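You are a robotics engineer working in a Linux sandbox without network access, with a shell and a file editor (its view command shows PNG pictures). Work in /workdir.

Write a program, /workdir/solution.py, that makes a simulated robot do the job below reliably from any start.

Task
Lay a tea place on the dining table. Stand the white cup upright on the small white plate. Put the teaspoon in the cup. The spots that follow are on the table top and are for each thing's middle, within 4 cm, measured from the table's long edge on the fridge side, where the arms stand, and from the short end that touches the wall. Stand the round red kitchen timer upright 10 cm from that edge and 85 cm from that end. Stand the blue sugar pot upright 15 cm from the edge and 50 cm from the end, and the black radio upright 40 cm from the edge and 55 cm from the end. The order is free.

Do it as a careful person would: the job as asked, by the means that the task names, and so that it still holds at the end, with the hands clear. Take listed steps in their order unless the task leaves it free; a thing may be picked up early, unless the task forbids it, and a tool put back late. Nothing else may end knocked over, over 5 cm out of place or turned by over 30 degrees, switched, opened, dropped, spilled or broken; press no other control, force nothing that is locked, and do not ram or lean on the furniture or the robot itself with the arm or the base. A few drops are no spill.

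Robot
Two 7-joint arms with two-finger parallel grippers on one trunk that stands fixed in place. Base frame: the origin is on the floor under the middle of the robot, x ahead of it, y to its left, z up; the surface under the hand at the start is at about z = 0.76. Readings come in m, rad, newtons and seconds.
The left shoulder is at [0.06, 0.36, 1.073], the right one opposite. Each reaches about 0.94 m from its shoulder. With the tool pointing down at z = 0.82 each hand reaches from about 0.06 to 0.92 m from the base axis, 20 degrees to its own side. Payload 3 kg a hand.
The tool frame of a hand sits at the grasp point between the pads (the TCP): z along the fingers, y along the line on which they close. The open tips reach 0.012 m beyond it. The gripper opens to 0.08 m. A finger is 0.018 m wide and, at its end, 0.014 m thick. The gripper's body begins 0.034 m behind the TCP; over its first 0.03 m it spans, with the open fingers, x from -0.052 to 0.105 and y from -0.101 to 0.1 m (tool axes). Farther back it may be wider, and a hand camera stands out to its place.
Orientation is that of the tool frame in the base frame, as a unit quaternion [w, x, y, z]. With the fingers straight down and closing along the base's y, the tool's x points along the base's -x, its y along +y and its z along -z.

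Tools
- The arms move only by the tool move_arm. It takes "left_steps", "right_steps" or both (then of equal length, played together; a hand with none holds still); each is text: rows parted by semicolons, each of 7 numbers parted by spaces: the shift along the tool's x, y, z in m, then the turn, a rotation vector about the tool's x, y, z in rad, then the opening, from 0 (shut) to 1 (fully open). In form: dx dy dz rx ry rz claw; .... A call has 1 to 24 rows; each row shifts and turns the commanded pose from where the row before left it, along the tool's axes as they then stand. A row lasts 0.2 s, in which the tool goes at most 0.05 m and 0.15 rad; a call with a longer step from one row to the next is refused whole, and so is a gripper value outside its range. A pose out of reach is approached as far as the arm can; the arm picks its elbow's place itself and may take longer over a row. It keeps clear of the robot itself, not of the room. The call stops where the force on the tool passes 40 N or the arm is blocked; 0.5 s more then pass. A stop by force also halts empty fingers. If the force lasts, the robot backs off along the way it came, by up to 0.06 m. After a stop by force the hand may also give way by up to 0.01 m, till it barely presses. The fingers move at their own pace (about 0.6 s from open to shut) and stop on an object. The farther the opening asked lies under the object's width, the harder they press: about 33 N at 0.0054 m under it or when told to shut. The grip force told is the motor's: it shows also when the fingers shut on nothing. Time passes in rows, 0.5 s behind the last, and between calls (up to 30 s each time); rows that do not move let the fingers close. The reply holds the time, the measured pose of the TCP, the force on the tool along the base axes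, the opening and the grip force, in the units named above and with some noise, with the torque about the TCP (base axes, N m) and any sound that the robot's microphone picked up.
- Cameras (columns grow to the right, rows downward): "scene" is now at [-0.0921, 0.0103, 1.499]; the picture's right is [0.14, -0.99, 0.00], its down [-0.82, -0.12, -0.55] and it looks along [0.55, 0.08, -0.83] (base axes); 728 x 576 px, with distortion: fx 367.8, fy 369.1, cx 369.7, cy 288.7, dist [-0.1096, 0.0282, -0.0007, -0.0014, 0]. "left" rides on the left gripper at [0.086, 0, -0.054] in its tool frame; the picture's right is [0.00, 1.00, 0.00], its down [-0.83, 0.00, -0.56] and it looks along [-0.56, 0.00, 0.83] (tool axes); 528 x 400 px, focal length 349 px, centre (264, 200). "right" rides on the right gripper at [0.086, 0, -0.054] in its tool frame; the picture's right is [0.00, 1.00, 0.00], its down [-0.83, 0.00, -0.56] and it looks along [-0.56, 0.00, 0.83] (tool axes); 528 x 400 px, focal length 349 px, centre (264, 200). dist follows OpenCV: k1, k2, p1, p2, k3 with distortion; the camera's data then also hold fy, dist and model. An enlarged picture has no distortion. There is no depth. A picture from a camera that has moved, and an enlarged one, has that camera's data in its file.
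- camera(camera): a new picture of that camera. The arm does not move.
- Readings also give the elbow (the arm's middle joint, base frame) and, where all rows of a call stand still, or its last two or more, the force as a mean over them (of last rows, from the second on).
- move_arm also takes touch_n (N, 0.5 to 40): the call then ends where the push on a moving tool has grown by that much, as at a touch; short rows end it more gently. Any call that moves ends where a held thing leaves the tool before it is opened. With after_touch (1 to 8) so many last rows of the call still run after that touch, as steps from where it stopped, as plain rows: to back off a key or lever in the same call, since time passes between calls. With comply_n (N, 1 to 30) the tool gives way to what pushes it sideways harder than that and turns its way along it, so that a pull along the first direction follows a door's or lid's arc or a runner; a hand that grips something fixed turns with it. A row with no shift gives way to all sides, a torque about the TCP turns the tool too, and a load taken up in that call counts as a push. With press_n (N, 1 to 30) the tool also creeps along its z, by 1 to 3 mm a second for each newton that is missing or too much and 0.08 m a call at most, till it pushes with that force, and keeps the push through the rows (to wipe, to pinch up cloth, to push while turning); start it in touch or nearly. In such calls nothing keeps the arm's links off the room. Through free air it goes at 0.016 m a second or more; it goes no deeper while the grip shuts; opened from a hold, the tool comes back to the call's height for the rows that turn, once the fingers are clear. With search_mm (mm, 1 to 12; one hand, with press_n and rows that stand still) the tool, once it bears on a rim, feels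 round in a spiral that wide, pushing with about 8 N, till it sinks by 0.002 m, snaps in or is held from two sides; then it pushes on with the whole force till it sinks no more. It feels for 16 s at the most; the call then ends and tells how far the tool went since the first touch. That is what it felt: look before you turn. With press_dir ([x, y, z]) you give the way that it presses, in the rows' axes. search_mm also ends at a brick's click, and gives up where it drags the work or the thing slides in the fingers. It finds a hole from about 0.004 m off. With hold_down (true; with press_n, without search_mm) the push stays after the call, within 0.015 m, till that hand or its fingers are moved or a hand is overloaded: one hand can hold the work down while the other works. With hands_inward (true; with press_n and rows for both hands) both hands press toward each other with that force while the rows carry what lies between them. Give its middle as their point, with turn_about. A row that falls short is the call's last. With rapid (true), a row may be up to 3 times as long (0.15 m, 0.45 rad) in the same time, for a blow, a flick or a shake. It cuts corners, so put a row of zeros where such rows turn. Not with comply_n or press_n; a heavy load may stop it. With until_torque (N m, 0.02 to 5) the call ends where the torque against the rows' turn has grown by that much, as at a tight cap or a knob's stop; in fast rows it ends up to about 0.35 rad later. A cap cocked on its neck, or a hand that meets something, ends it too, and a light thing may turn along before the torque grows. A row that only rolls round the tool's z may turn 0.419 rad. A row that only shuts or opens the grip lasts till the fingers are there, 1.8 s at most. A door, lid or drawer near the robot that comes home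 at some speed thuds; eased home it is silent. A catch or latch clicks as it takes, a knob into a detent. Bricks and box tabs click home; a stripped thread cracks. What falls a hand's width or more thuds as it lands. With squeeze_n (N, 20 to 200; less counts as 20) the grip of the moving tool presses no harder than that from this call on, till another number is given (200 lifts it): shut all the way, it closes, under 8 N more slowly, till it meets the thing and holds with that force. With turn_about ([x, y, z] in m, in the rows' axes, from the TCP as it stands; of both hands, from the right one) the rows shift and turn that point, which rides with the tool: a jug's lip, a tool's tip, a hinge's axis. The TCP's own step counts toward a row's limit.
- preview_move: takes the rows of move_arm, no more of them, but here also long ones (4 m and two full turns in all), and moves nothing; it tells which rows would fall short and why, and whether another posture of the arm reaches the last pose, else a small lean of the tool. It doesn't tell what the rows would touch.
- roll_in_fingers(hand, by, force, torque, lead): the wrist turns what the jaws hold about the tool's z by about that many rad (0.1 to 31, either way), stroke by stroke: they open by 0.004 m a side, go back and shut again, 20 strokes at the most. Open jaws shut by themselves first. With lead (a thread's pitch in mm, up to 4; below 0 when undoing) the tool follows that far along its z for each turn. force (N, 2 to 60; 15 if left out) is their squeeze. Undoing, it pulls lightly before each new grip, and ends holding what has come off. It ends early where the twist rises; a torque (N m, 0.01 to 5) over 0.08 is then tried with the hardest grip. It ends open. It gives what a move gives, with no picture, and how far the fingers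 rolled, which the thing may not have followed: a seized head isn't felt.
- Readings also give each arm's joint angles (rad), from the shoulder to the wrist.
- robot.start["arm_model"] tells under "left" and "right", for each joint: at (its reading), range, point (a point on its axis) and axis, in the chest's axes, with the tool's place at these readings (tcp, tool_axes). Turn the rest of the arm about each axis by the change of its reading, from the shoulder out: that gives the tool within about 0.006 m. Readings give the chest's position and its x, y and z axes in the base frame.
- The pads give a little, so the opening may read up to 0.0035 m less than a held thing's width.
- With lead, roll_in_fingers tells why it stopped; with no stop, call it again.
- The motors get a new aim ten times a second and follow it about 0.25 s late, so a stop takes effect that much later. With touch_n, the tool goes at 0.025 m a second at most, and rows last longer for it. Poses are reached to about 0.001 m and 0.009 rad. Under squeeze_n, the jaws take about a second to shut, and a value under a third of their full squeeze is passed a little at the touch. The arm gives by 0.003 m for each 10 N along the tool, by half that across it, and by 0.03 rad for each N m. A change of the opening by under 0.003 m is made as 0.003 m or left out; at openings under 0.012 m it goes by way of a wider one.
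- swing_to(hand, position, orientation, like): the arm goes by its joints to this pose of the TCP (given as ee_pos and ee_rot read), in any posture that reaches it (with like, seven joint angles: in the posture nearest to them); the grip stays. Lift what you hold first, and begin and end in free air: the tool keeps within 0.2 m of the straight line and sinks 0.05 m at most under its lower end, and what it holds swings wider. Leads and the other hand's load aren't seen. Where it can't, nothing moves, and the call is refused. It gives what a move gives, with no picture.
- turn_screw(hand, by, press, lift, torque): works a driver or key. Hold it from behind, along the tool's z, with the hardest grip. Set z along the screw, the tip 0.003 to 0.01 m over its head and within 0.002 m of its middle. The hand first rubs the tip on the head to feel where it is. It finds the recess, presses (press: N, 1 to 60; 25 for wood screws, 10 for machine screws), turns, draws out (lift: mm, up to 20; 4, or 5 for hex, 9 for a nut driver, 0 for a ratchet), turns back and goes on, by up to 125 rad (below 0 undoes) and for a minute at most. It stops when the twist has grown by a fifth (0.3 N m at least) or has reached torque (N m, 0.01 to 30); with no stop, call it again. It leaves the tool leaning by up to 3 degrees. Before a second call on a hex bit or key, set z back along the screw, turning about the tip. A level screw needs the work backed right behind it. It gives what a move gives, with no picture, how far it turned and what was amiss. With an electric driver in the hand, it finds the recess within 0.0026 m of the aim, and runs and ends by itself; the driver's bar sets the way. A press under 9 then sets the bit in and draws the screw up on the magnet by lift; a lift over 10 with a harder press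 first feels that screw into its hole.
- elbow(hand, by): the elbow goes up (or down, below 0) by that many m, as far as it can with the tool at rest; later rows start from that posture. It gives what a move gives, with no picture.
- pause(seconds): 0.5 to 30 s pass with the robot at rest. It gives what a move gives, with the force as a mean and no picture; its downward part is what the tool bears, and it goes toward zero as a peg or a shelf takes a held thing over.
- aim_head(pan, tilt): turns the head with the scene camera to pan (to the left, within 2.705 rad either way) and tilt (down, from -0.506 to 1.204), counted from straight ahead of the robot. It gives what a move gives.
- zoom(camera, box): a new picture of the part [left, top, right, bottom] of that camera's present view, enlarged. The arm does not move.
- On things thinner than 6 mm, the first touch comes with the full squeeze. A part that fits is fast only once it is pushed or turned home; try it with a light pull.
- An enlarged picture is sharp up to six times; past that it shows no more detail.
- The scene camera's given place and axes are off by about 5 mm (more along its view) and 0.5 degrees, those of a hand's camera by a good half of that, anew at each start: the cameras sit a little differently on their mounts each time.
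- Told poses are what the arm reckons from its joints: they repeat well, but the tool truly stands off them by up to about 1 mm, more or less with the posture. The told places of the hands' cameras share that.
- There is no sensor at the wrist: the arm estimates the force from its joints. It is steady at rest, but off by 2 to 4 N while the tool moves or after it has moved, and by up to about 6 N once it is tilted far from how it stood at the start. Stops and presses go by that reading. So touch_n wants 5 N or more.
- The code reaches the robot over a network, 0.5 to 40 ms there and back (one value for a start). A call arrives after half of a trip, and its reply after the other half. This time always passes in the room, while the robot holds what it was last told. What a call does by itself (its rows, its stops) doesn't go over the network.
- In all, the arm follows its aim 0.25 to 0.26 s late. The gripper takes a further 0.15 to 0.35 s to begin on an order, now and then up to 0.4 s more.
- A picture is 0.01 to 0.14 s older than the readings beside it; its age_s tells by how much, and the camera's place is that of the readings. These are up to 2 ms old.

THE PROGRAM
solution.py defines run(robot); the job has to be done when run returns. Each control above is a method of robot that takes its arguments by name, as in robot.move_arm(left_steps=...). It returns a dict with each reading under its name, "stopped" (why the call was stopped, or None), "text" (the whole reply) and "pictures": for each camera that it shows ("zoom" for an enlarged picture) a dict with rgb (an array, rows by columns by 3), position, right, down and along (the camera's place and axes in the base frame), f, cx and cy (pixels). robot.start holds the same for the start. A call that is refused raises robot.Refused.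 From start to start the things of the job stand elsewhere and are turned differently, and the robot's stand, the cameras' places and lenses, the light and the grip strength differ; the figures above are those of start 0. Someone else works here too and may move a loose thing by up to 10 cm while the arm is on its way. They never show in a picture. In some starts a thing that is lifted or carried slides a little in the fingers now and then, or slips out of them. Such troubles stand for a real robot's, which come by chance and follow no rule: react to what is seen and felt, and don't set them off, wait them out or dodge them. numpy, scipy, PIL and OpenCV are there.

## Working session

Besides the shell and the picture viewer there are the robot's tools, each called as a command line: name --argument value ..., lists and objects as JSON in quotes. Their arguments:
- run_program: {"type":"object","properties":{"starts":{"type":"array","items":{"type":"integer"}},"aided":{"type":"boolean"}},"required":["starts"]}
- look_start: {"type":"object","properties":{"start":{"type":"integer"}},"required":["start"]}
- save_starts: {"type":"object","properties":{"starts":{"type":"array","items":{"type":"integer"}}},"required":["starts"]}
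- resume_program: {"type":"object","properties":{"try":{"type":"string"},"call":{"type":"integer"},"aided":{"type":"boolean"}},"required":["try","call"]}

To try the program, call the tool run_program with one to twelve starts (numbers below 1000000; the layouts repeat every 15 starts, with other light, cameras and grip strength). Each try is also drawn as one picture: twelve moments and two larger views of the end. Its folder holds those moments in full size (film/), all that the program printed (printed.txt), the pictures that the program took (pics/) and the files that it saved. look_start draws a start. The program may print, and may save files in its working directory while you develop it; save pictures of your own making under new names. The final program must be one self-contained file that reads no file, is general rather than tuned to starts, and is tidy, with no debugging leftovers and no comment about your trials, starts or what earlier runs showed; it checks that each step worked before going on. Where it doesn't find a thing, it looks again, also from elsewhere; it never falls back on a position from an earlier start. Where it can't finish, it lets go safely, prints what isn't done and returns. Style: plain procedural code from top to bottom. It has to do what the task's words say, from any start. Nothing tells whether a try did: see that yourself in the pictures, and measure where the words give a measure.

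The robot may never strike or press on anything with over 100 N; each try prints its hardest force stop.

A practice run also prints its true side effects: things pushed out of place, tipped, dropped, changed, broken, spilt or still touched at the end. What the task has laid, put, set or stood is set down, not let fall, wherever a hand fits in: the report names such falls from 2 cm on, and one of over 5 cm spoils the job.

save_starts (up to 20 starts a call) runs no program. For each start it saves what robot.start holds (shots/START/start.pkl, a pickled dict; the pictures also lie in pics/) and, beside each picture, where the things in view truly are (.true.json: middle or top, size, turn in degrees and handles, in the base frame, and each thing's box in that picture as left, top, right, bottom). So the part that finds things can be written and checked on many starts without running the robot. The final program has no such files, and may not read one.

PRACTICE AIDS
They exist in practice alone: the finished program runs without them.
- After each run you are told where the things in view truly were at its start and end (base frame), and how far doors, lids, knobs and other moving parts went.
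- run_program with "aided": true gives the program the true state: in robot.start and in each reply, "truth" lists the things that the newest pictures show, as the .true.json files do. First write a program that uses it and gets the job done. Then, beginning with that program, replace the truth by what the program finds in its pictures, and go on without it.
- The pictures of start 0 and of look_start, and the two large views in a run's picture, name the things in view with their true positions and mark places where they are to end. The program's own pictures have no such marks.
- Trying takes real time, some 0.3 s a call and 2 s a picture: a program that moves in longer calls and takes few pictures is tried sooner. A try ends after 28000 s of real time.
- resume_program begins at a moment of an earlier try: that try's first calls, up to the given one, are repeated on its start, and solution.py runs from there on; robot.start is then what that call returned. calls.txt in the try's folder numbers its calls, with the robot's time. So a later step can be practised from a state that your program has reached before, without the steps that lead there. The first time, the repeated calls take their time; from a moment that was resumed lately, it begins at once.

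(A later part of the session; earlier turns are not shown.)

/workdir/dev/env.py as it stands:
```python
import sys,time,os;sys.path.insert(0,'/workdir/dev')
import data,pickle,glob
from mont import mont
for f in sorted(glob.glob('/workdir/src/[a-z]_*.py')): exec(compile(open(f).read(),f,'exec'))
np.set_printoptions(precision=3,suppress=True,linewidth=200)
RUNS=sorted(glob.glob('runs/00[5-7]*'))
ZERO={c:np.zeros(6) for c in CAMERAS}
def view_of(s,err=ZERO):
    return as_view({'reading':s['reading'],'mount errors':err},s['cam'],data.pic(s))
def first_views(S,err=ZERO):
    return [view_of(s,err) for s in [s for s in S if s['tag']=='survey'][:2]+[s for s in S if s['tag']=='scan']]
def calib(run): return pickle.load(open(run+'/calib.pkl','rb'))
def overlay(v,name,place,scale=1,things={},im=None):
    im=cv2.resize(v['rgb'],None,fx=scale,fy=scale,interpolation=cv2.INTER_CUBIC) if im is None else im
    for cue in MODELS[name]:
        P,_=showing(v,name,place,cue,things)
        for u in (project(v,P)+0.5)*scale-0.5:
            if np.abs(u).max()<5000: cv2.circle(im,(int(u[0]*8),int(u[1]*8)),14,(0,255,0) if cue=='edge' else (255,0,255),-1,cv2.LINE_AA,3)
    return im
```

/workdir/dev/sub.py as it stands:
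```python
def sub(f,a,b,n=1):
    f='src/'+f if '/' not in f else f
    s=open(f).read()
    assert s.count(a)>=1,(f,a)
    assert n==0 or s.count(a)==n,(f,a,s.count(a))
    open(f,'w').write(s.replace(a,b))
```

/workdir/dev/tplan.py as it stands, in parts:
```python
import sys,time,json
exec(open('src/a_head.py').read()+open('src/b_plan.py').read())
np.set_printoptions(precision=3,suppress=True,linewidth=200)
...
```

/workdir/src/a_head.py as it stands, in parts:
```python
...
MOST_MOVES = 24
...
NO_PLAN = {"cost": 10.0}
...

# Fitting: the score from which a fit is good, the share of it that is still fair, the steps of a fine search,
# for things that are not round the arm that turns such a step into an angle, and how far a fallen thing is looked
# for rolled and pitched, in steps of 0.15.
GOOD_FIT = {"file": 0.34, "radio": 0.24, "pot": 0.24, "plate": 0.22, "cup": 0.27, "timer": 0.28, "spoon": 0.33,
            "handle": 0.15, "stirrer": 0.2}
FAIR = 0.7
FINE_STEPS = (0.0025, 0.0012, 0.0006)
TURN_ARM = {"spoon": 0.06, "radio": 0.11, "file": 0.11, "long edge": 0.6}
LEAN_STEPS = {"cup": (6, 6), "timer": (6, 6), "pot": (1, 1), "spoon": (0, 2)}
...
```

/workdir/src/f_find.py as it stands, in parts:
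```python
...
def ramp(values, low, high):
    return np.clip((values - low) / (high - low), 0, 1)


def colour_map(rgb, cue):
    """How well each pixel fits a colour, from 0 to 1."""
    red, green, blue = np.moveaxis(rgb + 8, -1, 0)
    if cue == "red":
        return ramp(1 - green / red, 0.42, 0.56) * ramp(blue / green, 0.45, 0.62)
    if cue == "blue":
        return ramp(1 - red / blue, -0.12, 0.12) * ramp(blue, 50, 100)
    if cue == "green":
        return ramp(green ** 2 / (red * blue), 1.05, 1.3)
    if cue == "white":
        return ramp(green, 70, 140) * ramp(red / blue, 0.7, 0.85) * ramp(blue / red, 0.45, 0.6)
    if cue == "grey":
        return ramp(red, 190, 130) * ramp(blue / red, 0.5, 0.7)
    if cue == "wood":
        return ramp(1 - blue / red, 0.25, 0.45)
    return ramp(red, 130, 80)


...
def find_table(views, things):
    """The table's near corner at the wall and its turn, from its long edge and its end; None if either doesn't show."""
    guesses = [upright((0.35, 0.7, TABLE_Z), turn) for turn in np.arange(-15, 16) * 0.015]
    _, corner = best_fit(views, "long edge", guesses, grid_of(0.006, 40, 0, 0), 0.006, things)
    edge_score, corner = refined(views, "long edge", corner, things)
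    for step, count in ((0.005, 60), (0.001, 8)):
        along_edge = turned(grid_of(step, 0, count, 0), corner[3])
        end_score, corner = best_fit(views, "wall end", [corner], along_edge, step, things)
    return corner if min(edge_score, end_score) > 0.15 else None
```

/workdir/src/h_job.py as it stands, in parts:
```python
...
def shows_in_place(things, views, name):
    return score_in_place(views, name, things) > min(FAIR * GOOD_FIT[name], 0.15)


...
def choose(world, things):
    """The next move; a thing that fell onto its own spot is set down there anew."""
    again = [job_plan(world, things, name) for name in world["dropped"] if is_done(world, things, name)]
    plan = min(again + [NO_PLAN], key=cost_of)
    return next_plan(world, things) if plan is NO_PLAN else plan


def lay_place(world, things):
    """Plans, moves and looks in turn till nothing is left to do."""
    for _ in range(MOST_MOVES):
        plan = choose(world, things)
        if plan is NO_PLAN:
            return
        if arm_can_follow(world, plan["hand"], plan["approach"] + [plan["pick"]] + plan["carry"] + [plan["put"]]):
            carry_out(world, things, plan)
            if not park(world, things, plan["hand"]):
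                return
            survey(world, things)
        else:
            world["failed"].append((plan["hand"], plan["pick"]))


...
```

```bash
cd /workdir && cat src/b_plan.py src/c_move.py
```

```text
# ---------------------------------------------------------------- planning
# A plan names a thing, a hand and a grip, the tool poses at which it picks and puts, the ways to them and a cost.

def grips(name):
    """Ways to hold a thing: tool poses in its own frame, and the cost of each."""
    options = []
    yaws = np.arange(24) * np.pi / 12
    if name == "cup":
        options = [((0, 0, 0.048 + 0.03 * abs(pitch), yaw, 0, pitch), 1.5 * abs(pitch) + abs(np.sin(yaw)) * 0.3)
                   for yaw in yaws if abs(np.cos(yaw)) > 0.6 for pitch in (0, -0.3, 0.3)]
    elif name == "timer":
        options = [((0, 0, 0.032 + 0.028 * abs(pitch), yaw, 0, pitch), 3 * abs(pitch))
                   for yaw in yaws for pitch in (0, -0.25, 0.25, -0.5)]
    elif name == "pot":
        options = [((*(0.065 * heading(yaw + side * np.pi / 2))[:2], 0.064 + 0.03 * abs(pitch), yaw, 0, pitch),
                    2 * abs(pitch)) for yaw in yaws for side in (-1, 1) for pitch in (0, -0.25, 0.25)]
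    elif name == "radio":
        options = [((0, 0, 0.186 + 0.004 * abs(roll), yaw, roll, pitch), 1.2 * abs(roll) + 2 * abs(pitch))
                   for yaw in (0, np.pi) for roll in np.arange(-3, 4) * 0.15 for pitch in np.arange(-3, 4) * 0.15]
    elif name == "spoon":
        for yaw, pitch in [(np.pi, 0.6), (np.pi, 0.5), (np.pi, 0.35), (np.pi, 0.2), (0, -0.2), (0, 0)]:
            height = 0.012 * np.cos(pitch) + 0.009 * abs(np.sin(pitch))
            options += [((x, 0, height, yaw, 0, pitch), 0.6 - abs(pitch) + 10 * abs(x + 0.04))
                        for x in (-0.063, -0.055, -0.04, -0.03, -0.01, 0.015)]
    poses, costs = np.array([pose for pose, _ in options]), np.array([cost for _, cost in options])
    balls = hand_balls(OPEN_GAP[name])[4:]
    room = (distance_to({name: np.zeros(6)}, with_tool(poses, balls[:, :3])) - balls[:, 3]).min(-1)
    return poses[room > 0.002], costs[room > 0.002]


def in_hand(grip, points):
    """Points of a thing's own frame in the frame of the tool that holds it."""
    return (points - grip[:3]) @ tool_axes(grip)


def held_place(pose, grip):
    """The place of a thing that the tool holds with this grip."""
    axes = axes_of(pose) @ axes_of(grip).T
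    return pose_of(pose[:3] - axes @ grip[:3], axes)


def cost_of(plan):
    return plan["cost"]


def crowding(room):
    """The cost of having so little room."""
    return np.where(room > 0.006, 1500 * np.maximum(0.04 - room, 0) ** 2, np.inf)


def pickings(hand, things, name):
    """A thing's grips, the tool poses that take them, and what each costs this hand."""
    all_grips, costs = grips(name)
    picks = in_twist_range(hand, combined(things[name], all_grips))
    others = with_rim(without(things, name))
    rooms, strains = zip(*(clearance(hand, backed_off(picks, back), OPEN_GAP[name], others) for back in (0, HOVER)))
    return all_grips, picks, costs + crowding(np.minimum(*rooms)) + np.maximum(*strains)


def plans(hand, things, name, targets):
    """The best ways for a hand to bring a thing to one of the targets (None: into the cup)."""
    all_grips, picks, costs = pickings(hand, things, name)
    in_cup = targets is None
    others = without(things, name)
    options = np.array([(*target[:3], things[name][3] + turn, 0, 0, target[3]) for turn in np.arange(24) * np.pi / 12
                        for target in targets or [(*things["cup"][:3], 0)]])
    places, place_costs = options[:, :6], options[:, 6]
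    around = without(others, "plate") if not in_cup and places[0, 2] > TABLE_Z else others
    if not in_cup:
        underside = places[:, None, :3] + turned(footprint(name), places[:, None, 3])
        place_costs = place_costs + crowding(distance_to(around, underside).min(-1))
    which, where = np.nonzero(np.isfinite(costs[:, None] + place_costs))
    if not len(which):
        return []
    holds_at = combined(SPOON_IN_CUP, shifted(all_grips, -SPOON_TIP)) if in_cup else all_grips
    puts = in_twist_range(hand, combined(places[where], holds_at[which]))
    totals = (costs[which] + place_costs[where] + 0.15 * np.abs(puts[:, 3] - picks[which, 3])
              + np.maximum(arm_shape(hand, puts)[1], arm_shape(hand, shifted(puts, 0.06 * UP))[1]))
    order = np.argsort(totals)[:np.isfinite(totals).sum()]
    found = []
    for batch in np.split(order, np.arange(200, len(order), 200)):
        if not len(batch) or len(found) >= 8 and totals[batch[0]] > found[0]["cost"]:
            break
        room = np.minimum(*(clearance(hand, backed_off(puts[batch], back), OPEN_GAP[name], around)[0]
                            for back in (0, 0.05)))
        found += [{"name": name, "hand": hand, "in cup": in_cup, "cost": cost, "grip": all_grips[which[k]],
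                   "pick": picks[which[k]], "put": puts[k], "place": places[where[k]]}
                  for k, cost in zip(batch, totals[batch] + crowding(room)) if np.isfinite(cost)]
        found = sorted(found, key=cost_of)[:8]
    return found


def clear_ways(world, hand, ways, gap, things, load):
    """Those of the ways (first, middle and last pose) that keep their distance; coarse samples are tried first."""
    ends = ways[:, ::2]
    end_room = np.minimum(clearance(hand, ends, gap, things, load)[0], 0.018)
    alive = np.nonzero((end_room > 0.002).all(-1))[0]
    for count in (1, 2, 4, 8, 16):
        shares = ((np.arange(count) + 0.5) / count * 2 - 1)[:, None]
        first, via, last = (ways[alive, None, k] for k in range(3))
        poses = via + np.abs(shares) * (np.where(shares < 0, first, last) - via)
        room, strain = clearance(hand, poses, gap, things, load)
        gone = np.linalg.norm(poses[:, :, None, :3] - ends[alive, None, :, :3], axis=-1)
        good = np.isfinite(strain) & (room >= np.minimum((end_room[alive, None] + 0.15 * gone).min(-1), 0.02) - 0.002)
        if load is not None:
            points = with_tool(poses, load)
            inward = table_measures(world["table"], points.mean(-2))[..., 0]
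            least = table_measures(world["table"], with_tool(ends[0], load).mean(-2))[..., 0].min()
            good &= (points[..., 2].min(-1) > TABLE_Z + 0.012) & (inward > min(0.07, least - 0.005))
        alive = alive[good.all(-1)]
        if not len(alive):
            break
    return ways[alive]


def route(world, hand, start, end, gap, things, load=None, least_rise=0.0, most_rise=0.35):
    """Waypoints from start to end: up, across (round what is in the way) and down, as low as is clear."""
    asides = np.array([(dx, dy, 0) for dx, dy in itertools.product(np.arange(-4, 5) * 0.06, repeat=2)])
    for rise in [rise for rise in (0, 0.02, 0.045, 0.075, 0.11, 0.15, 0.2, 0.27, 0.35) if rise <= most_rise]:
        first, last = shifted(start, least_rise * UP), shifted(end, least_rise * UP)
        floor = min(first[2], last[2]) + rise
        first[2], last[2] = max(first[2], floor), max(last[2], floor)
        vias = shifted(np.tile((first + last) / 2, (len(asides), 1)), asides)
        lengths = np.linalg.norm((vias - first)[:, :3], axis=1) + np.linalg.norm((vias - last)[:, :3], axis=1)
        order = np.argsort(lengths + 0.2 * np.linalg.norm(asides, axis=1))
        order = order[lengths[order] < lengths.min() + 0.3]
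        for batch in np.split(order, (1, 12)):
            ways = np.stack(np.broadcast_arrays(first, vias[batch], last), 1)
            for way in clear_ways(world, hand, ways, gap, things, load):
                return [first, last, end] if batch[0] == order[0] else [*way, end]
    return None


def carry_way(world, things, plan, start, most_rise=0.35):
    """Waypoints that lift the held thing and bring it above where it is let go."""
    name, hand = plan["name"], plan["hand"]
    others, load = without(things, name), in_hand(plan["grip"], footprint(name))
    if plan["in cup"]:
        over = shifted(plan["put"], 0.09 * UP)
        return route(world, hand, shifted(start, LIFT * UP), over, 0.01, others, load, 0, most_rise)
    way = route(world, hand, start, plan["put"], OPEN_GAP[name], others, load, LIFT, most_rise)
    return way and way[:-1]


def best_plan(world, things, name, targets):
    """The cheapest plan with clear ways to the thing and on to its place; a high carry counts against it."""
    best = NO_PLAN
    for plan in sorted((plan for hand in SIDE for plan in plans(hand, things, name, targets)), key=cost_of):
        if plan["cost"] > best["cost"] - 0.1:
            break
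        if any(plan["hand"] == hand and same_pose(plan["pick"], pick) for hand, pick in world["failed"]):
            continue
        plan["carry"] = carry_way(world, things, plan, plan["pick"], (best["cost"] - plan["cost"] - 0.1) / 15)
        plan["approach"] = plan["carry"] and route(world, plan["hand"], np.array(PARK[plan["hand"]], float),
                                                   backed_off(plan["pick"], HOVER), OPEN_GAP[name], things)
        if plan["approach"]:
            plan["cost"] += 15 * (plan["carry"][0][2] - plan["pick"][2] - LIFT)
            best = plan
    return best


def goal_targets(world, things, name):
    """Where a thing is to end, as (x, y, z, cost); None for the spoon, which goes into the cup."""
    if name == "spoon":
        return None
    if name == "cup":
        return [(*things["plate"][:2], TABLE_Z + PLATE_FLOOR, 0)]
    spot = on_table(world["table"], *SPOTS[name])
    return [(*spot, 0)] + [(*(spot + 0.02 * heading(k * np.pi / 3)), 1.0) for k in range(6)]


def is_done(world, things, name):
    if name in world["unseen"]:
        return False
    if name == "spoon":
        return "stirrer" in things
    if name not in things or leans(things[name]) or name == "cup" and "plate" not in things:
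        return False
    return apart(things[name], goal_targets(world, things, name)[0]) < (0.015 if name == "cup" else 0.03)


def open_jobs(world, things):
    return tuple(name for name in JOBS if not is_done(world, things, name))


def free_targets(world, things, name):
    """Spots to set a thing down at for a while, as (x, y, z, cost): roomy, on its way and off the others' spots."""
    grid = np.meshgrid(np.arange(0.12, 0.56, 0.05), np.arange(0.25, 1.25, 0.05))
    spots = on_table(world["table"], grid[0].ravel(), grid[1].ravel())
    here = things[name][:3]
    goal = on_table(world["table"], *SPOTS[name]) if name in SPOTS else things.get("plate", here)[:3]
    room = distance_to(without(things, name), spots) - min(RADIUS[name], 0.06)
    costs = 3 * (apart(spots, here) + apart(spots, goal) - apart(goal, here))
    for other in without(SPOTS, name):
        costs += 1.5 * (apart(spots, on_table(world["table"], *SPOTS[other])) < RADIUS[name] + RADIUS[other] + 0.03)
    chosen = []
    for index in np.argsort(costs + 8 * np.maximum(0.06 - room, 0)):
        if room[index] > 0.015 and all(apart(spots[index], other) > 0.07 for other in chosen + [here]):
            chosen.append((*spots[index], costs[index]))
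    return chosen[:24]


def after(things, plan):
    """The things as they will stand after a move."""
    return {**without(things, plan["name"]), "stirrer" if plan["in cup"] else plan["name"]: plan["place"]}


def job_plan(world, things, name):
    """The best plan that does a job in one move."""
    needed = {"cup": ("cup", "plate")}.get(name, (name,))
    if any(thing not in things or thing in world["unseen"] for thing in needed):
        return NO_PLAN
    if name == "spoon" and not is_done(world, things, "cup"):
        return NO_PLAN
    return best_plan(world, things, name, goal_targets(world, things, name))


def gain(order):
    """What an order of plans is worth: the more jobs and the cheaper, the more."""
    return round(sum(JOB_WORTH - 1 - cost_of(plan) for plan in order), 1)


def best_order(world, things, known):
    """The plans for the open jobs in their cheapest order; jobs that no order allows are left out."""
    jobs = open_jobs(world, things)
    if jobs not in known:
        firsts = [plan for plan in (job_plan(world, things, name) for name in jobs) if plan is not NO_PLAN]
        known[jobs] = max([[plan] + best_order(world, after(things, plan), known) for plan in firsts] + [[]], key=gain)
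    return known[jobs]


def effort(world, things, name):
    """What a job will cost once it has its turn: one move, or about two if the thing can at least be picked up."""
    ready = dict(things)
    if name == "spoon" and "cup" in things and "plate" in things:
        ready["cup"] = upright(goal_targets(world, things, "cup")[0], things["cup"][3])
    two_moves = 5 + min(pickings(hand, things, name)[2].min() for hand in SIDE)
    return min(cost_of(job_plan(world, ready, name)), two_moves)


def helping_plans(world, things, name, limit):
    """Moves that make a job easier than the limit, the best first: of a thing in its way, or its own part way."""
    fixed = [name] + world["unseen"] + ["cup"] * ("stirrer" in things)
    movable = [other for other in JOBS if other in things and other not in fixed]
    groups = (group for size in (1, 2, 3) for group in itertools.combinations(movable, size))
    blockers = next((group for group in groups if effort(world, without(things, *group), name) < limit - 1), ())
    found = []
    for mover in blockers + (name,):
        rest = [other for other in blockers if mover not in (other, name)]
        for target in free_targets(world, things, mover):
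            plan = best_plan(world, things, mover, [target])
            if cost_of(plan) < limit - 1:
                then = effort(world, without(after(things, plan), *rest), name)
                found += [(1 + cost_of(plan) + len(rest) + then, plan)] * int(then < limit - 1)
    return [plan for _, plan in sorted(found, key=lambda option: option[0])]


def helping_runs(world, things, name, limit, count=4, length=4):
    """Some runs of helping moves, each going on till the job is easy or nothing helps any more."""
    limit = min(limit, effort(world, things, name))
    if limit < HARD or not length:
        return []
    return [[plan] + next(iter(helping_runs(world, after(things, plan), name, np.inf, 1, length - 1)), [])
            for plan in helping_plans(world, things, name, limit)[:count]]


def outlook(world, things, moves):
    """What it all comes to, with these moves first and the open jobs after them; and all those plans."""
    for plan in moves:
        things = after(things, plan)
    order = best_order(world, things, {})
    return gain(moves + order) - JOB_WORTH * (len(moves) + len(open_jobs(world, things))), moves + order


def next_plan(world, things):
    """The move to make now: the first of the best order, or of a run that helps a job which is hard in any order."""
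    options = [outlook(world, things, [])]
    costs = {plan["name"]: cost_of(plan) for plan in options[0][1]}
    for name in open_jobs(world, things):
        if name in things and name not in world["unseen"]:
            runs = helping_runs(world, things, name, costs.get(name, np.inf))
            options += [outlook(world, things, moves) for moves in runs]
    return next(iter(max(options, key=lambda option: option[0])[1]), NO_PLAN)


# ---------------------------------------------------------------- moving

def command(world, control, **arguments):
    """Calls one of the robot's moves and keeps its readings; False if it is refused."""
    try:
        world["reading"] = getattr(world["robot"], control)(**arguments)
    except world["robot"].Refused:
        return False
    return True


def tool_pose(world, hand):
    w, x, y, z = world["reading"][hand + "_ee_rot"]
    axes = Rotation.from_quat([x, y, z, w]).as_matrix() * (-1, 1, -1)
    return in_twist_range(hand, pose_of(world["reading"][hand + "_ee_pos"], axes))


def finger_gap(world, hand):
    return world["reading"][hand + "_finger_gap"]


def fingers_press(world, hand):
    return world["reading"][hand + "_grasp_force"] > 10


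def rows_text(poses, gap):
    """The rows that lead from each pose to the next."""
    axes = tool_axes(poses)
    shifts = np.einsum("nji,nj->ni", axes[:-1], np.diff(poses[:, :3], axis=0))
    turns = Rotation.from_matrix(np.swapaxes(axes[:-1], 1, 2) @ axes[1:]).as_rotvec()
    return ";".join(" ".join(f"{value:.5f}" for value in (*shift, *turn, gap / 0.08))
                    for shift, turn in zip(shifts, turns))


def move(world, hand, waypoints, step=0.04, **options):
    """Goes through the waypoints; False if the arm was stopped or ended somewhere else."""
    poses = [tool_pose(world, hand)]
    for waypoint in waypoints:
        if np.abs(waypoint - poses[-1]).max() > 2e-4:
            poses += [poses[-1]] * (len(poses) > 1) + list(between(poses[-1], waypoint, step, 0.13))
    for first in range(1, len(poses), 22):
        here, batch = tool_pose(world, hand), poses[first:first + 22]
        rows = rows_text(np.array([here, *between(here, batch[0], 0.048, 0.145), *batch[1:]]), world["gap"][hand])
        if not command(world, "move_arm", **{hand + "_steps": rows}, **options) or world["reading"]["stopped"]:
            return False
        miss = tool_pose(world, hand) - batch[-1]
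        if np.linalg.norm(miss[:3]) > 0.02 or np.abs(miss[3:]).sum() > 0.12:
            return False
    return True


def set_gap(world, hand, gap, **options):
    world["gap"][hand] = gap
    command(world, "move_arm", **{hand + "_steps": f"0 0 0 0 0 0 {gap / 0.08:.4f}"}, **options)


def shut(world, hand, **options):
    """Closes the fingers and waits till they have come to rest; True if something is between them."""
    for _ in range(10):
        set_gap(world, hand, 0, **options)
        if fingers_press(world, hand) or finger_gap(world, hand) < EMPTY_GAP:
            break
    return finger_gap(world, hand) > EMPTY_GAP


def arm_can_follow(world, hand, waypoints):
    poses = [tool_pose(world, hand)]
    for waypoint in waypoints:
        poses += list(between(poses[-1], waypoint, 1.0, 1.0))
    reply = world["robot"].preview_move(**{hand + "_steps": rows_text(np.array(poses[:25]), 0.08)})
    return "fall short" not in reply["text"]


def raise_elbow(world, hand):
    """Brings the elbow back to the top, where the plans take it to be."""
    top = arm_shape(hand, tool_pose(world, hand))[0][5]
    if np.linalg.norm(world["reading"][hand + "_elbow"] - top) > 0.05:
        command(world, "elbow", hand=hand, by=0.15)


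def travel(world, things, hand, end):
    """Takes an empty hand to a pose by a clear way."""
    way = route(world, hand, tool_pose(world, hand), end, max(finger_gap(world, hand), world["gap"][hand]), things)
    return way is not None and move(world, hand, way)


def park(world, things, hand):
    """Takes a hand up and out of the scene camera's view, with the arm in its usual posture."""
    here, rest = tool_pose(world, hand), np.array(PARK[hand], float)
    if same_pose(here, rest):
        return True
    if here[2] < CLEAR_Z - 0.01:
        shoulder = shoulder_of(hand)[:2]
        reach = np.clip(apart(here, shoulder), 0.45, 0.65)
        above = np.array([*(shoulder + reach * unit(here[:2] - shoulder)), CLEAR_Z, here[3], 0, 0])
        if not travel(world, things, hand, above):
            move(world, hand, [shifted(tool_pose(world, hand), 0.04 * UP), above], touch_n=12)
        if tool_pose(world, hand)[2] < CLEAR_Z - 0.03:
            return False
    if not command(world, "swing_to", hand=hand, position=list(rest[:3]), orientation=[0, 0, 1, 0],
                   like=PARK_JOINTS[hand]):
        travel(world, things, hand, rest)
    return same_pose(tool_pose(world, hand), rest)
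```

```bash
cd /workdir && python3 - <<'E'
exec(open('dev/sub.py').read())
sub('f_find.py','return ramp(1 - green / red, 0.42, 0.56) * ramp(blue / green, 0.45, 0.62)',
    'return ramp(1 - green / red, 0.42, 0.56) * ramp((green - blue) / np.maximum(red - blue, 1), 0.32, 0.22)')
sub('h_job.py','> min(FAIR * GOOD_FIT[name], 0.15)','> CLOSE_FIT')
sub('a_head.py','''# Fitting: the score from which a fit is good, the share of it that is still fair, the steps of a fine search,
# for things that are not round the arm that turns such a step into an angle, and how far a fallen thing is looked
# for rolled and pitched, in steps of 0.15.''','''# Fitting: the score from which a fit is good, the share of it that is still fair, the score that is enough from
# between the fingers, the steps of a fine search, for things that are not round the arm that turns such a step into
# an angle, and how far a fallen thing is looked for rolled and pitched, in steps of 0.15.''')
sub('a_head.py','FAIR = 0.7\n','FAIR = 0.7\nCLOSE_FIT = 0.12\n')
sub('h_job.py','''    """Plans, moves and looks in turn till nothing is left to do."""
    for _ in range(MOST_MOVES):
        plan = choose(world, things)
        if plan is NO_PLAN:
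            return
''','''    """Plans, moves and looks in turn till nothing is left to do; grips that failed get a new try if none else is left."""
    for _ in range(MOST_MOVES):
        plan = choose(world, things)
        if plan is NO_PLAN and world["failed"]:
            world["failed"].clear()
            plan = choose(world, things)
        if plan is NO_PLAN:
            return
''')
sub('h_job.py','"""Plans, moves and looks in turn till nothing is left to do; grips that failed get a new try if none else is left."""',
    '"""Plans, moves and looks in turn till nothing is left to do; grips that have failed are the last resort."""')
sub('f_find.py','((0.005, 60), (0.001, 8))','((0.005, 60), (0.002, 15), (0.001, 4))')
E
cat src/d_view.py src/e_model.py; cat src/dev_wrap.py; awk 'length>120{print FILENAME": "FNR}' src/[a-h]_*.py
```

```text
# ---------------------------------------------------------------- pictures

def corrected(view, error):
    """The view with its camera shifted and turned, along its own axes, by the error of its mount."""
    return {**view, "position": view["position"] + error[:3] @ view["axes"],
            "axes": Rotation.from_rotvec(error[3:]).as_matrix() @ view["axes"]}


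def as_view(world, camera, picture):
    """A picture with its camera's data, and the robot's parts that may hide things in it."""
    parts = []
    for hand in SIDE:
        pose, balls = tool_pose(world, hand), hand_balls(finger_gap(world, hand))
        parts.append(np.c_[with_tool(pose, balls[:, :3]), balls[:, 3]][:4 if hand == camera else None])
        if hand != camera:
            wrist, elbow = arm_shape(hand, pose)[0][0], world["reading"][hand + "_elbow"]
            arm = np.vstack([np.linspace(wrist, elbow, 7), np.linspace(elbow, shoulder_of(hand), 6)])
            parts.append(np.c_[arm, np.full(len(arm), 0.075)])
    view = {"camera": camera, "rgb": np.asarray(picture["rgb"]), "position": np.array(picture["position"]),
            "axes": np.array([picture["right"], picture["down"], picture["along"]]), "f": picture["f"],
            "centre": np.array([picture["cx"], picture["cy"]]), "hiding balls": np.vstack(parts), "cues": {}}
    return corrected(view, world["mount errors"][camera])


def project(view, points):
    """Pixels of points in the base frame; those behind the camera land far outside the picture."""
    local = (points - view["position"]) @ view["axes"].T
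    return view["f"] * local[..., :2] / np.maximum(local[..., 2:], 1e-3) + view["centre"]


def table_points(view, pixels):
    """Where the rays through these pixels meet the table's plane."""
    rays = np.c_[(pixels - view["centre"]) / view["f"], np.ones(len(pixels))] @ view["axes"]
    return view["position"] + rays * (TABLE_Z - view["position"][2]) / rays[:, 2:]


def hand_view(world, hand):
    return as_view(world, hand, world["robot"].camera(camera=hand)["pictures"][hand])


def scene_view(world, middle, half_sizes):
    """The part of the scene camera's view that holds a box, enlarged."""
    size = np.array(world["scene"]["rgb"].shape[1::-1])
    pixels = project(world["scene"], middle + grid_of(1, 1, 1, 1) * half_sizes)
    half = size * np.clip((np.ptp(pixels, axis=0) / size).max(), 1 / 6, 1) / 2
    middle = np.clip((pixels.min(0) + pixels.max(0)) / 2, half, size - half)
    box = [int(value) for value in (*(middle - half), *(middle + half))]
    return as_view(world, "scene", world["robot"].zoom(camera="scene", box=box)["pictures"]["zoom"])


def overview(world):
    """Two enlarged pictures that cover the table within the arms' reach."""
    return [scene_view(world, (0.68, y, TABLE_Z + 0.07), (0.38, 0.33, 0.07)) for y in (0.3, -0.24)]


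def close_views(world, hand, place):
    """Pictures of a place by a hand's camera and by the scene camera."""
    return [hand_view(world, hand), scene_view(world, place[:3] + 0.05 * UP, (0.15, 0.15, 0.08))]


def table_texture(view, grid):
    """The picture laid onto a grid in the table's plane, without its slow changes of brightness."""
    pixels = project(view, grid).astype(np.float32)
    grey = np.log(cv2.GaussianBlur(view["rgb"].astype(np.float32), (0, 0), 0.7).min(-1) + 20)
    flat = cv2.remap(grey, pixels, None, cv2.INTER_LINEAR)
    seen = cv2.erode((flat > 2.99).astype(np.uint8), np.ones((37, 37), np.uint8), borderValue=0)
    return flat - cv2.GaussianBlur(flat, (0, 0), 4), seen


def shared_spots(first, second):
    """Grid positions (column, row) of the same marks in two table textures."""
    half, reach = 16, 20
    overlap = cv2.copyMakeBorder((first[1] & second[1])[40:-40, 40:-40], 40, 40, 40, 40, cv2.BORDER_CONSTANT)
    corners = cv2.goodFeaturesToTrack(first[0], 120, 0.01, 16, mask=overlap, blockSize=9)
    pairs = []
    for x, y in [] if corners is None else corners[:, 0].astype(int):
        mark, area = (texture[y - size:y + size + 1, x - size:x + size + 1]
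                      for texture, size in ((first[0], half), (second[0], half + reach)))
        likeness = cv2.matchTemplate(area, mark, cv2.TM_CCOEFF_NORMED)
        _, best, _, (u, v) = cv2.minMaxLoc(likeness)
        if best > 0.65 and 0 < u < 2 * reach and 0 < v < 2 * reach:
            fine = [(a - c) / (2 * (a - 2 * best + c) - 1e-9)
                    for a, _, c in (likeness[v, u - 1:u + 2], likeness[v - 1:v + 2, u])]
            pairs.append([(x, y), (x + u - reach + fine[0], y + v - reach + fine[1])])
    return np.reshape(pairs, (-1, 2, 2))


def mount_errors(views):
    """How each camera sits on its mount, from the table's pattern as the overlapping views show it."""
    step, corner = 0.00125, np.array([0.2, -0.65, TABLE_Z])
    textures = [table_texture(view, corner + step * np.dstack([*np.meshgrid(np.arange(750), np.arange(1150)),
                                                               np.zeros((1150, 750))])) for view in views]
    matches = []
    for i, j in itertools.combinations(range(len(views)), 2):
        if views[j]["camera"] != "scene":
            spots = corner + step * np.pad(shared_spots(textures[i], textures[j]), ((0, 0), (0, 0), (0, 1)))
            matches.append([(views[k], project(views[k], spots[:, side])) for side, k in enumerate((i, j))])
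    spreads = np.array([[0.005, 0.005, 0.008, 0.009, 0.009, 0.009]] + [[0.003, 0.003, 0.004, 0.005, 0.005, 0.005]] * 2)

    def errors(values):
        return dict(zip(CAMERAS, values.reshape(3, 6) * spreads))

    def misfits(values, scale):
        gaps = np.vstack([np.subtract(*(table_points(corrected(view, errors(values)[view["camera"]]), pixels)
                                        for view, pixels in pair))[:, :2] for pair in matches]) / scale
        sizes = np.linalg.norm(gaps, axis=1, keepdims=True) + 1e-9
        return np.r_[(gaps * np.sqrt(np.log1p(sizes ** 2)) / sizes).ravel(), values]

    values = np.zeros(18)
    for scale in (0.006, 0.002, 0.0007):
        values = least_squares(misfits, values, args=(scale,), max_nfev=25).x
    return errors(values)


# ---------------------------------------------------------------- what things look like
# A model holds probes in the thing's own frame. An edge probe is a point, its stretch of the edge and the normals
# of the two faces that meet there: it shows where just one of them faces the camera. A colour probe is a point
# and the normal of its face.

def circle(radius, height, count=48):
    return radius * heading(np.arange(count + 1) * 2 * np.pi / count) + height * UP


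def edge_probes(starts, ends, first_normals, second_normals):
    probes = []
    for start, end, first, second in zip(*np.broadcast_arrays(starts, ends, first_normals, second_normals)):
        count = int(np.linalg.norm(end - start) / 0.004) + 1
        stretch = (end - start) / count
        probes += [(start + (k + 0.5) * stretch, stretch, first, second) for k in range(count)]
    return np.array(probes)


def crease(points, normals=UP):
    """A line that shows from the side to which the normals point."""
    points = np.array(points, float)
    return edge_probes(points[:-1], points[1:], np.broadcast_to(normals, points.shape)[1:], np.zeros(3))


def outline(points):
    """The outline of the convex body round these points."""
    hull = ConvexHull(points)
    face, corner = np.nonzero(hull.neighbors > np.arange(len(hull.simplices))[:, None])
    starts, ends = (hull.points[hull.simplices[face, (corner + k) % 3]] for k in (1, 2))
    first, second = hull.equations[face, :3], hull.equations[hull.neighbors[face, corner], :3]
    bent = (first * second).sum(-1) < 0.9999
    return edge_probes(starts[bent], ends[bent], first[bent], second[bent])


def round_outline(*profile):
    return outline(np.vstack([circle(radius, height)[1:] for radius, height in profile]))


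def rounded_box(middle, half_sizes, radius):
    ball = np.vstack([circle(np.cos(rise), np.sin(rise), 16)[1:] for rise in np.linspace(-1.5, 1.5, 9)])
    return outline(middle + np.sign(ball + 1e-9) * (np.array(half_sizes) - radius) + radius * ball)


def tube(profile, radius, y=0):
    """The outline of a rod that is bent through these points (x, z)."""
    points, probes = np.insert(np.array(profile, float), 1, y, axis=1), []
    for start, end in zip(points[:-1], points[1:]):
        normals = circle(1, 0, 12)[:, :2] @ [unit(np.cross(end - start, (0, 1, 0))), (0, 1, 0)]
        out = radius * unit(normals[:-1] + normals[1:])
        probes.append(edge_probes(start + out, end + out, normals[:-1], normals[1:]))
    return np.vstack(probes)


def patch(points, normals=UP):
    return np.stack(np.broadcast_arrays(np.array(points, float), normals), 1)


def box_patches(middle, half_sizes, inset):
    """Colour probes on the four sides of a box."""
    grid = np.array([point for point in itertools.product((-1, -0.5, 0, 0.5, 1), repeat=3)
                     if (abs(point[0]) == 1) != (abs(point[1]) == 1) and abs(point[2]) < 1])
    normals = np.trunc(grid)
    return patch(middle + grid * (np.array(half_sizes) - inset) + inset * normals, normals)


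def marble_border(start, end, inward):
    """A line along which the table's marble meets its wooden rim."""
    line, inward = np.linspace(start, end, 60), np.array(inward)
    return {"edge": [crease([start, end])], "wood": [patch(line - 0.005 * inward)],
            "dark": [patch(line + 0.008 * inward)]}


def make_models():
    """For each thing and each cue (a kind of edge or a colour), its probes."""
    out = circle(1, 0, 16)
    shaft = [(0.026, 0.0035, 0.004), (-0.0705, 0.006, 0.003), (-0.0705, -0.006, 0.003), (0.026, -0.0035, 0.004)]
    bowl = circle(1, 0, 24) * (0.0225, 0.0145, 0) + (0.048, 0, 0.0065)
    loop = [(0.0395 + 0.027 * np.sin(angle), 0.0395 + 0.022 * np.cos(angle)) for angle in np.linspace(-0.1, 3.24, 10)]
    bar = [(0.072, 0.1865), (0.0825, 0.182), (0.0885, 0.1725), (0.0885, 0.155)]
    grille = [(x, -0.045, z) for x, z in zip((-0.111, 0.02, 0.02, -0.111, -0.111), (0.029, 0.029, 0.14, 0.14, 0.029))]
    case = (0, 0, 0.083), (0.129, 0.043, 0.072)
    leaning = [(x, side * width, z + thickness) for x, width, z in ((0.012, 0.004, 0.053), (0.058, 0.006, 0.117))
               for side in (-1, 1) for thickness in (-0.001, 0.003)]
    models = {
        "cup": {"edge": [round_outline((0.0265, 0), (0.031, 0.0045), (0.033, 0.0705)), crease(circle(0.029, 0.0705))],
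                "white": [patch(circle(0.031, 0.0705, 24))]},
        "handle": {"edge": [tube(loop, 0.0055)], "white": [patch(np.insert(loop, 1, 0, axis=1))]},
        "plate": {"edge": [crease(circle(radius, 0.02)) for radius in (0.075, 0.0705, 0.066)],
                  "white": [patch(circle(0.055, 0.016, 24))], "green": [patch(circle(0.068, 0.02, 32))]},
        "timer": {"edge": [round_outline((0.031, 0.0045), (0.031, 0.0525), (0.027, 0.0595), (0.0205, 0.0615))]
                  + [crease(circle(0.031, height), circle(1, 0)) for height in (0.036, 0.051)],
                  "red": [patch(circle(0.008, 0.062, 6)), patch(circle(0.022, 0.061, 12))]},
        "pot": {"edge": [round_outline((0.063, 0), (0.066, 0.0075), (0.068, 0.0855)), crease(circle(0.0625, 0.0855))],
                "blue": [patch(circle(0.065, 0.0855, 24)), patch(circle(0.067, 0.05, 16), out)]},
        "radio": {"edge": [rounded_box(*case, 0.018)], "grey": [box_patches(*case, 0.01)],
                  "edge of fittings": [tube([(-x, z) for x, z in bar[::-1]] + bar, 0.005), crease(grille, (0, -1, 0)),
                                       tube([(-0.1045, 0.159), (0.0765, 0.159)], 0.0025, 0.0305)]},
        "spoon": {"edge": [crease(shaft), crease(shaft, -UP)], "edge of bowl": [crease(bowl), crease(bowl, -UP)]},
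        "stirrer": {"edge": [outline(leaning)]},
        "file": {"edge": [rounded_box((0, 0, 0.155), (0.11, 0.04, 0.155), 0.006)],
                 "red": [box_patches((0, 0, 0.08), (0.11, 0.04, 0.08), 0)]},
        "long edge": marble_border((0.019, -0.05, 0), (0.019, -1.2, 0), (1, 0, 0)),
        "wall end": marble_border((0.04, -0.013, 0), (0.70, -0.013, 0), (0, -1, 0)),
    }
    return {name: {cue: np.vstack(parts) for cue, parts in model.items()} for name, model in models.items()}


MODELS = make_models()


def showing(view, name, place, cue, things):
    """The probes of a thing that face the camera and that no other thing hides, in the base frame."""
    probes, axes = MODELS[name][cue], axes_of(place).T
    sight = (view["position"] - place[:3]) @ axes.T - probes[:, 0]
    facing = np.einsum("nki,ni->nk", probes[:, -2:], sight) > 0
    chosen = np.nonzero(facing[:, 0] != facing[:, 1] if "edge" in cue else facing[:, 1])[0]
    if "edge" in cue:
        along = np.cumsum(np.linalg.norm(np.cross(probes[chosen, 1], unit(sight[chosen])), axis=1))
        spacing = max(0.003, along.max(initial=0) / 120)
        chosen = chosen[np.diff(along // spacing, prepend=0) > 0]
    points, stretches = place[:3] + probes[chosen, 0] @ axes, probes[chosen, 1] @ axes
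    rays = points[:, None] + np.linspace(0.01, 0.45, 32)[:, None] * (view["position"] - points)[:, None]
    free = (distance_to(things, rays) > 0.005).all(-1)
    return points[free], stretches[free]

import time as _time, pickle as _pickle, traceback as _tb
np.set_printoptions(precision=3,suppress=True,linewidth=200)
_NM={'tea cup':'cup','dessert plate':'plate','teaspoon':'spoon','kitchen timer':'timer','sugar pot':'pot','radio':'radio','recipe file':'file'}
_T={};_OUT=[];_STACK=[];_L=[None];_STATES=[]
def _say(*a): _OUT.append('%6.1f '%_L[0].clock+'  '*len(_STACK)+' '.join(str(x) for x in a))
class Logger:
    def __init__(s,r): s.r=r;s.start=r.start;s.Refused=r.Refused;s.log=[];s.clock=0;s.npic=0;s.rec('start',{},r.start)
    def rec(s,n,kw,r):
        if not isinstance(r,dict): s.log.append((n,kw,'/'.join(_STACK),{'text':r}));return
        d={k:v for k,v in r.items() if k!='pictures'};s.clock=r.get('clock',s.clock)
        d['pictures']={c:{k:v for k,v in p.items() if k!='rgb'} for c,p in (r.get('pictures') or {}).items()}
        s.log.append((n,kw,'/'.join(_STACK),d))
        for t in r.get('truth') or []:
            if t['name'] in _NM:
                m=_NM[t['name']];y=np.radians(t['yaw']);p=np.array([*t['centre'][:2],t['foot_top_z'][0],y])
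                if m=='cup': p[:3]-=0.0195*heading(y)
                if m=='file': p[3]-=np.pi/2
                _T[m]=(p,t)
        if r.get('stopped'): _say('#%d STOP'%(len(s.log)-1),r['stopped'][:110])
    def __getattr__(s,n):
        def f(**kw):
            try: r=getattr(s.r,n)(**kw)
            except s.Refused as e: _say('REFUSED',n,str(e)[:200]);raise
            s.rec(n,kw,r);return r
        return f
def _err(name,place):
    if name not in _T: return ''
    p,t=_T[name];d=place[:4]-p
    return 'err %.0f %.0f mm'%(d[0]*1e3,d[1]*1e3)+(' %.0f deg'%np.degrees(wrap(d[3])) if name in('cup','radio','spoon','file') else '')+(' TILT %s'%t['tilt'] if t['tilt']>4 else '')
def _wrap(fn,show=None,pre=None):
    f=globals()[fn]
    def g(*a,**k):
        if pre: pre(*a,**k)
        _STACK.append(fn);t=_time.process_time()
        try: r=f(*a,**k)
        finally: _STACK.pop()
        if show:
            s=show(r,*a,**k)
            if s is not None: _say(fn,s,'(%.0fs)'%(_time.process_time()-t) if _time.process_time()-t>3 else '')
        return r
    globals()[fn]=g
def _hand(world,h): r=world['reading'];return '%s F%s gap %s grip %s'%(r[h+'_ee_pos'],r[h+'_force'],r[h+'_finger_gap'],r[h+'_grasp_force'])
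def _state(world,things,plan=None):
    _STATES.append((len(_L[0].log)-1,{k:v for k,v in world.items() if k not in('robot','scene','reading')},dict(things),plan and dict(plan)))
    _STATES[-1]=_pickle.loads(_pickle.dumps(_STATES[-1]))
_wrap('fit_nearby',lambda r,v,n,th:'#%d %s %.2f %s d=%.0f %s'%(len(_L[0].log)-1,n,r[0],r[1],1e3*apart(r[1],th[n]),_err(n,r[1])))
_wrap('score_in_place',lambda r,v,n,th:'#%d %s %.2f'%(len(_L[0].log)-1,n,r))
_wrap('fit_leaning',lambda r,v,n,*a:'%s %.2f %s %s'%(n,r[0],r[1],_T.get(n,(0,{}))[1].get('centre')))
_wrap('fit_anywhere',lambda r,v,n,*a:'%s %.2f %s %s'%(n,r[0],r[1],_err(n,r[1])))
_wrap('turn_fit',lambda r,v,n,*a:'%s %.2f %s'%(n,r[0],r[1]) if n=='stirrer' else None)
_wrap('find_table',lambda r,*a:str(r))
_wrap('mount_errors',lambda r,*a:'')
_wrap('has_moved',lambda r,th,v,n:n+' MOVED' if r else None)
_wrap('confirm',lambda r,th,v,n:None if r else n+' UNSURE')
_wrap('aim_spoon',lambda r,w,th,p,v:'%s put %s %s'%(r,p['put'],_T.get('spoon',(0,{}))[1].get('tilt')))
_wrap('sits_well',lambda r,w,th,p:'%s %s'%(r,_T.get(p['name'],(0,{}))[1].get('foot_top_z')))
_wrap('scan',lambda r,w,th,p:'%d views'%len(r) if len(p) else None)
_wrap('search',lambda r,w,th,v,n:'%s unseen %s'%(n,w['unseen']))
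_wrap('survey',lambda r,w,th:'open %s'%(open_jobs(w,th),),lambda w,th:_state(w,th))
_wrap('take_bearings',lambda r,*a:str(r))
_wrap('travel',lambda r,*a:None if r else 'FAILED')
_wrap('park',lambda r,*a:None if r else 'FAILED')
_wrap('arm_can_follow',lambda r,*a:None if r else 'NO')
_wrap('raise_elbow')
_wrap('choose',lambda r,*a:'NO PLAN' if r is NO_PLAN else 'PLAN %s %s cost %.2f pick %s put %s rise %.3f'%(r['name'],r['hand'],r['cost'],r['pick'],r['put'],r['carry'][0][2]-r['pick'][2]),lambda w,th:_state(w,th))
_wrap('reach_for',lambda r,w,th,p:'%s %s'%(r,_hand(w,p['hand'])),lambda w,th,p:_state(w,th,p))
_wrap('carry',lambda r,w,th,p:'%s %s'%(r,_hand(w,p['hand'])),lambda w,th,p:_state(w,th,p))
_wrap('lower',lambda r,w,p:'%s dz %.0f %s'%(r,1e3*(tool_pose(w,p['hand'])[2]-p['put'][2]),_hand(w,p['hand'])))
_wrap('shut',lambda r,w,h,**k:'#%d %s %s'%(len(_L[0].log)-1,r,_hand(w,h)))
_wrap('put_back',lambda r,w,th,p:'PUT BACK')
_wrap('let_go',lambda r,w,p:_hand(w,p['hand']))
_main=run
def run(robot):
    L=_L[0]=Logger(robot)
    try: _main(L)
    except Exception: _OUT.append(_tb.format_exc());print(_OUT[-1][-600:])
    finally:
        _pickle.dump(L.log,open('log.pkl','wb'));_pickle.dump(_STATES,open('states.pkl','wb'));open('out.txt','w').write('\n'.join(_OUT)+'\n')
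        t='\n'.join(_OUT);print('moves',t.count('PLAN ')-t.count('NO PLAN '),'scans',t.count(' views'),'moved',t.count('MOVED'),'back',t.count('PUT BACK'),'cpu %.0f'%_time.process_time())
```

```bash
cd /workdir && ls -t dev | head -30; ls runs | tail -5; cat dev/newdata.py | head -60; nproc
```

```text
tend.py
tred.py
tthr.py
sheet.png
ttim.py
tsp6.py
tsp5.py
tsp4.py
tsp3.py
tsp2.py
spset.py
tsp.py
base.pkl
base_new2.txt
tplan.py
tmp1.txt
twhy.py
tv_a.txt
ts_a.txt
td_a.txt
base_new.txt
base_old.txt
tdrop.py
t112.py
sheet.py
sub.py
tdist1.txt
tdist.py
moves.py
tdroop.py
029_start143
029_start144
029_start145
029_start146
029_start147
exec(open('/workdir/dev/env.py').read())
def shots(run):
    S=data.load(run); return {s['call']:s for s in S}
def states(run): return pickle.load(open(run+'/states.pkl','rb'))
def errs(run): return states(run)[0][1]['mount errors']
2
```

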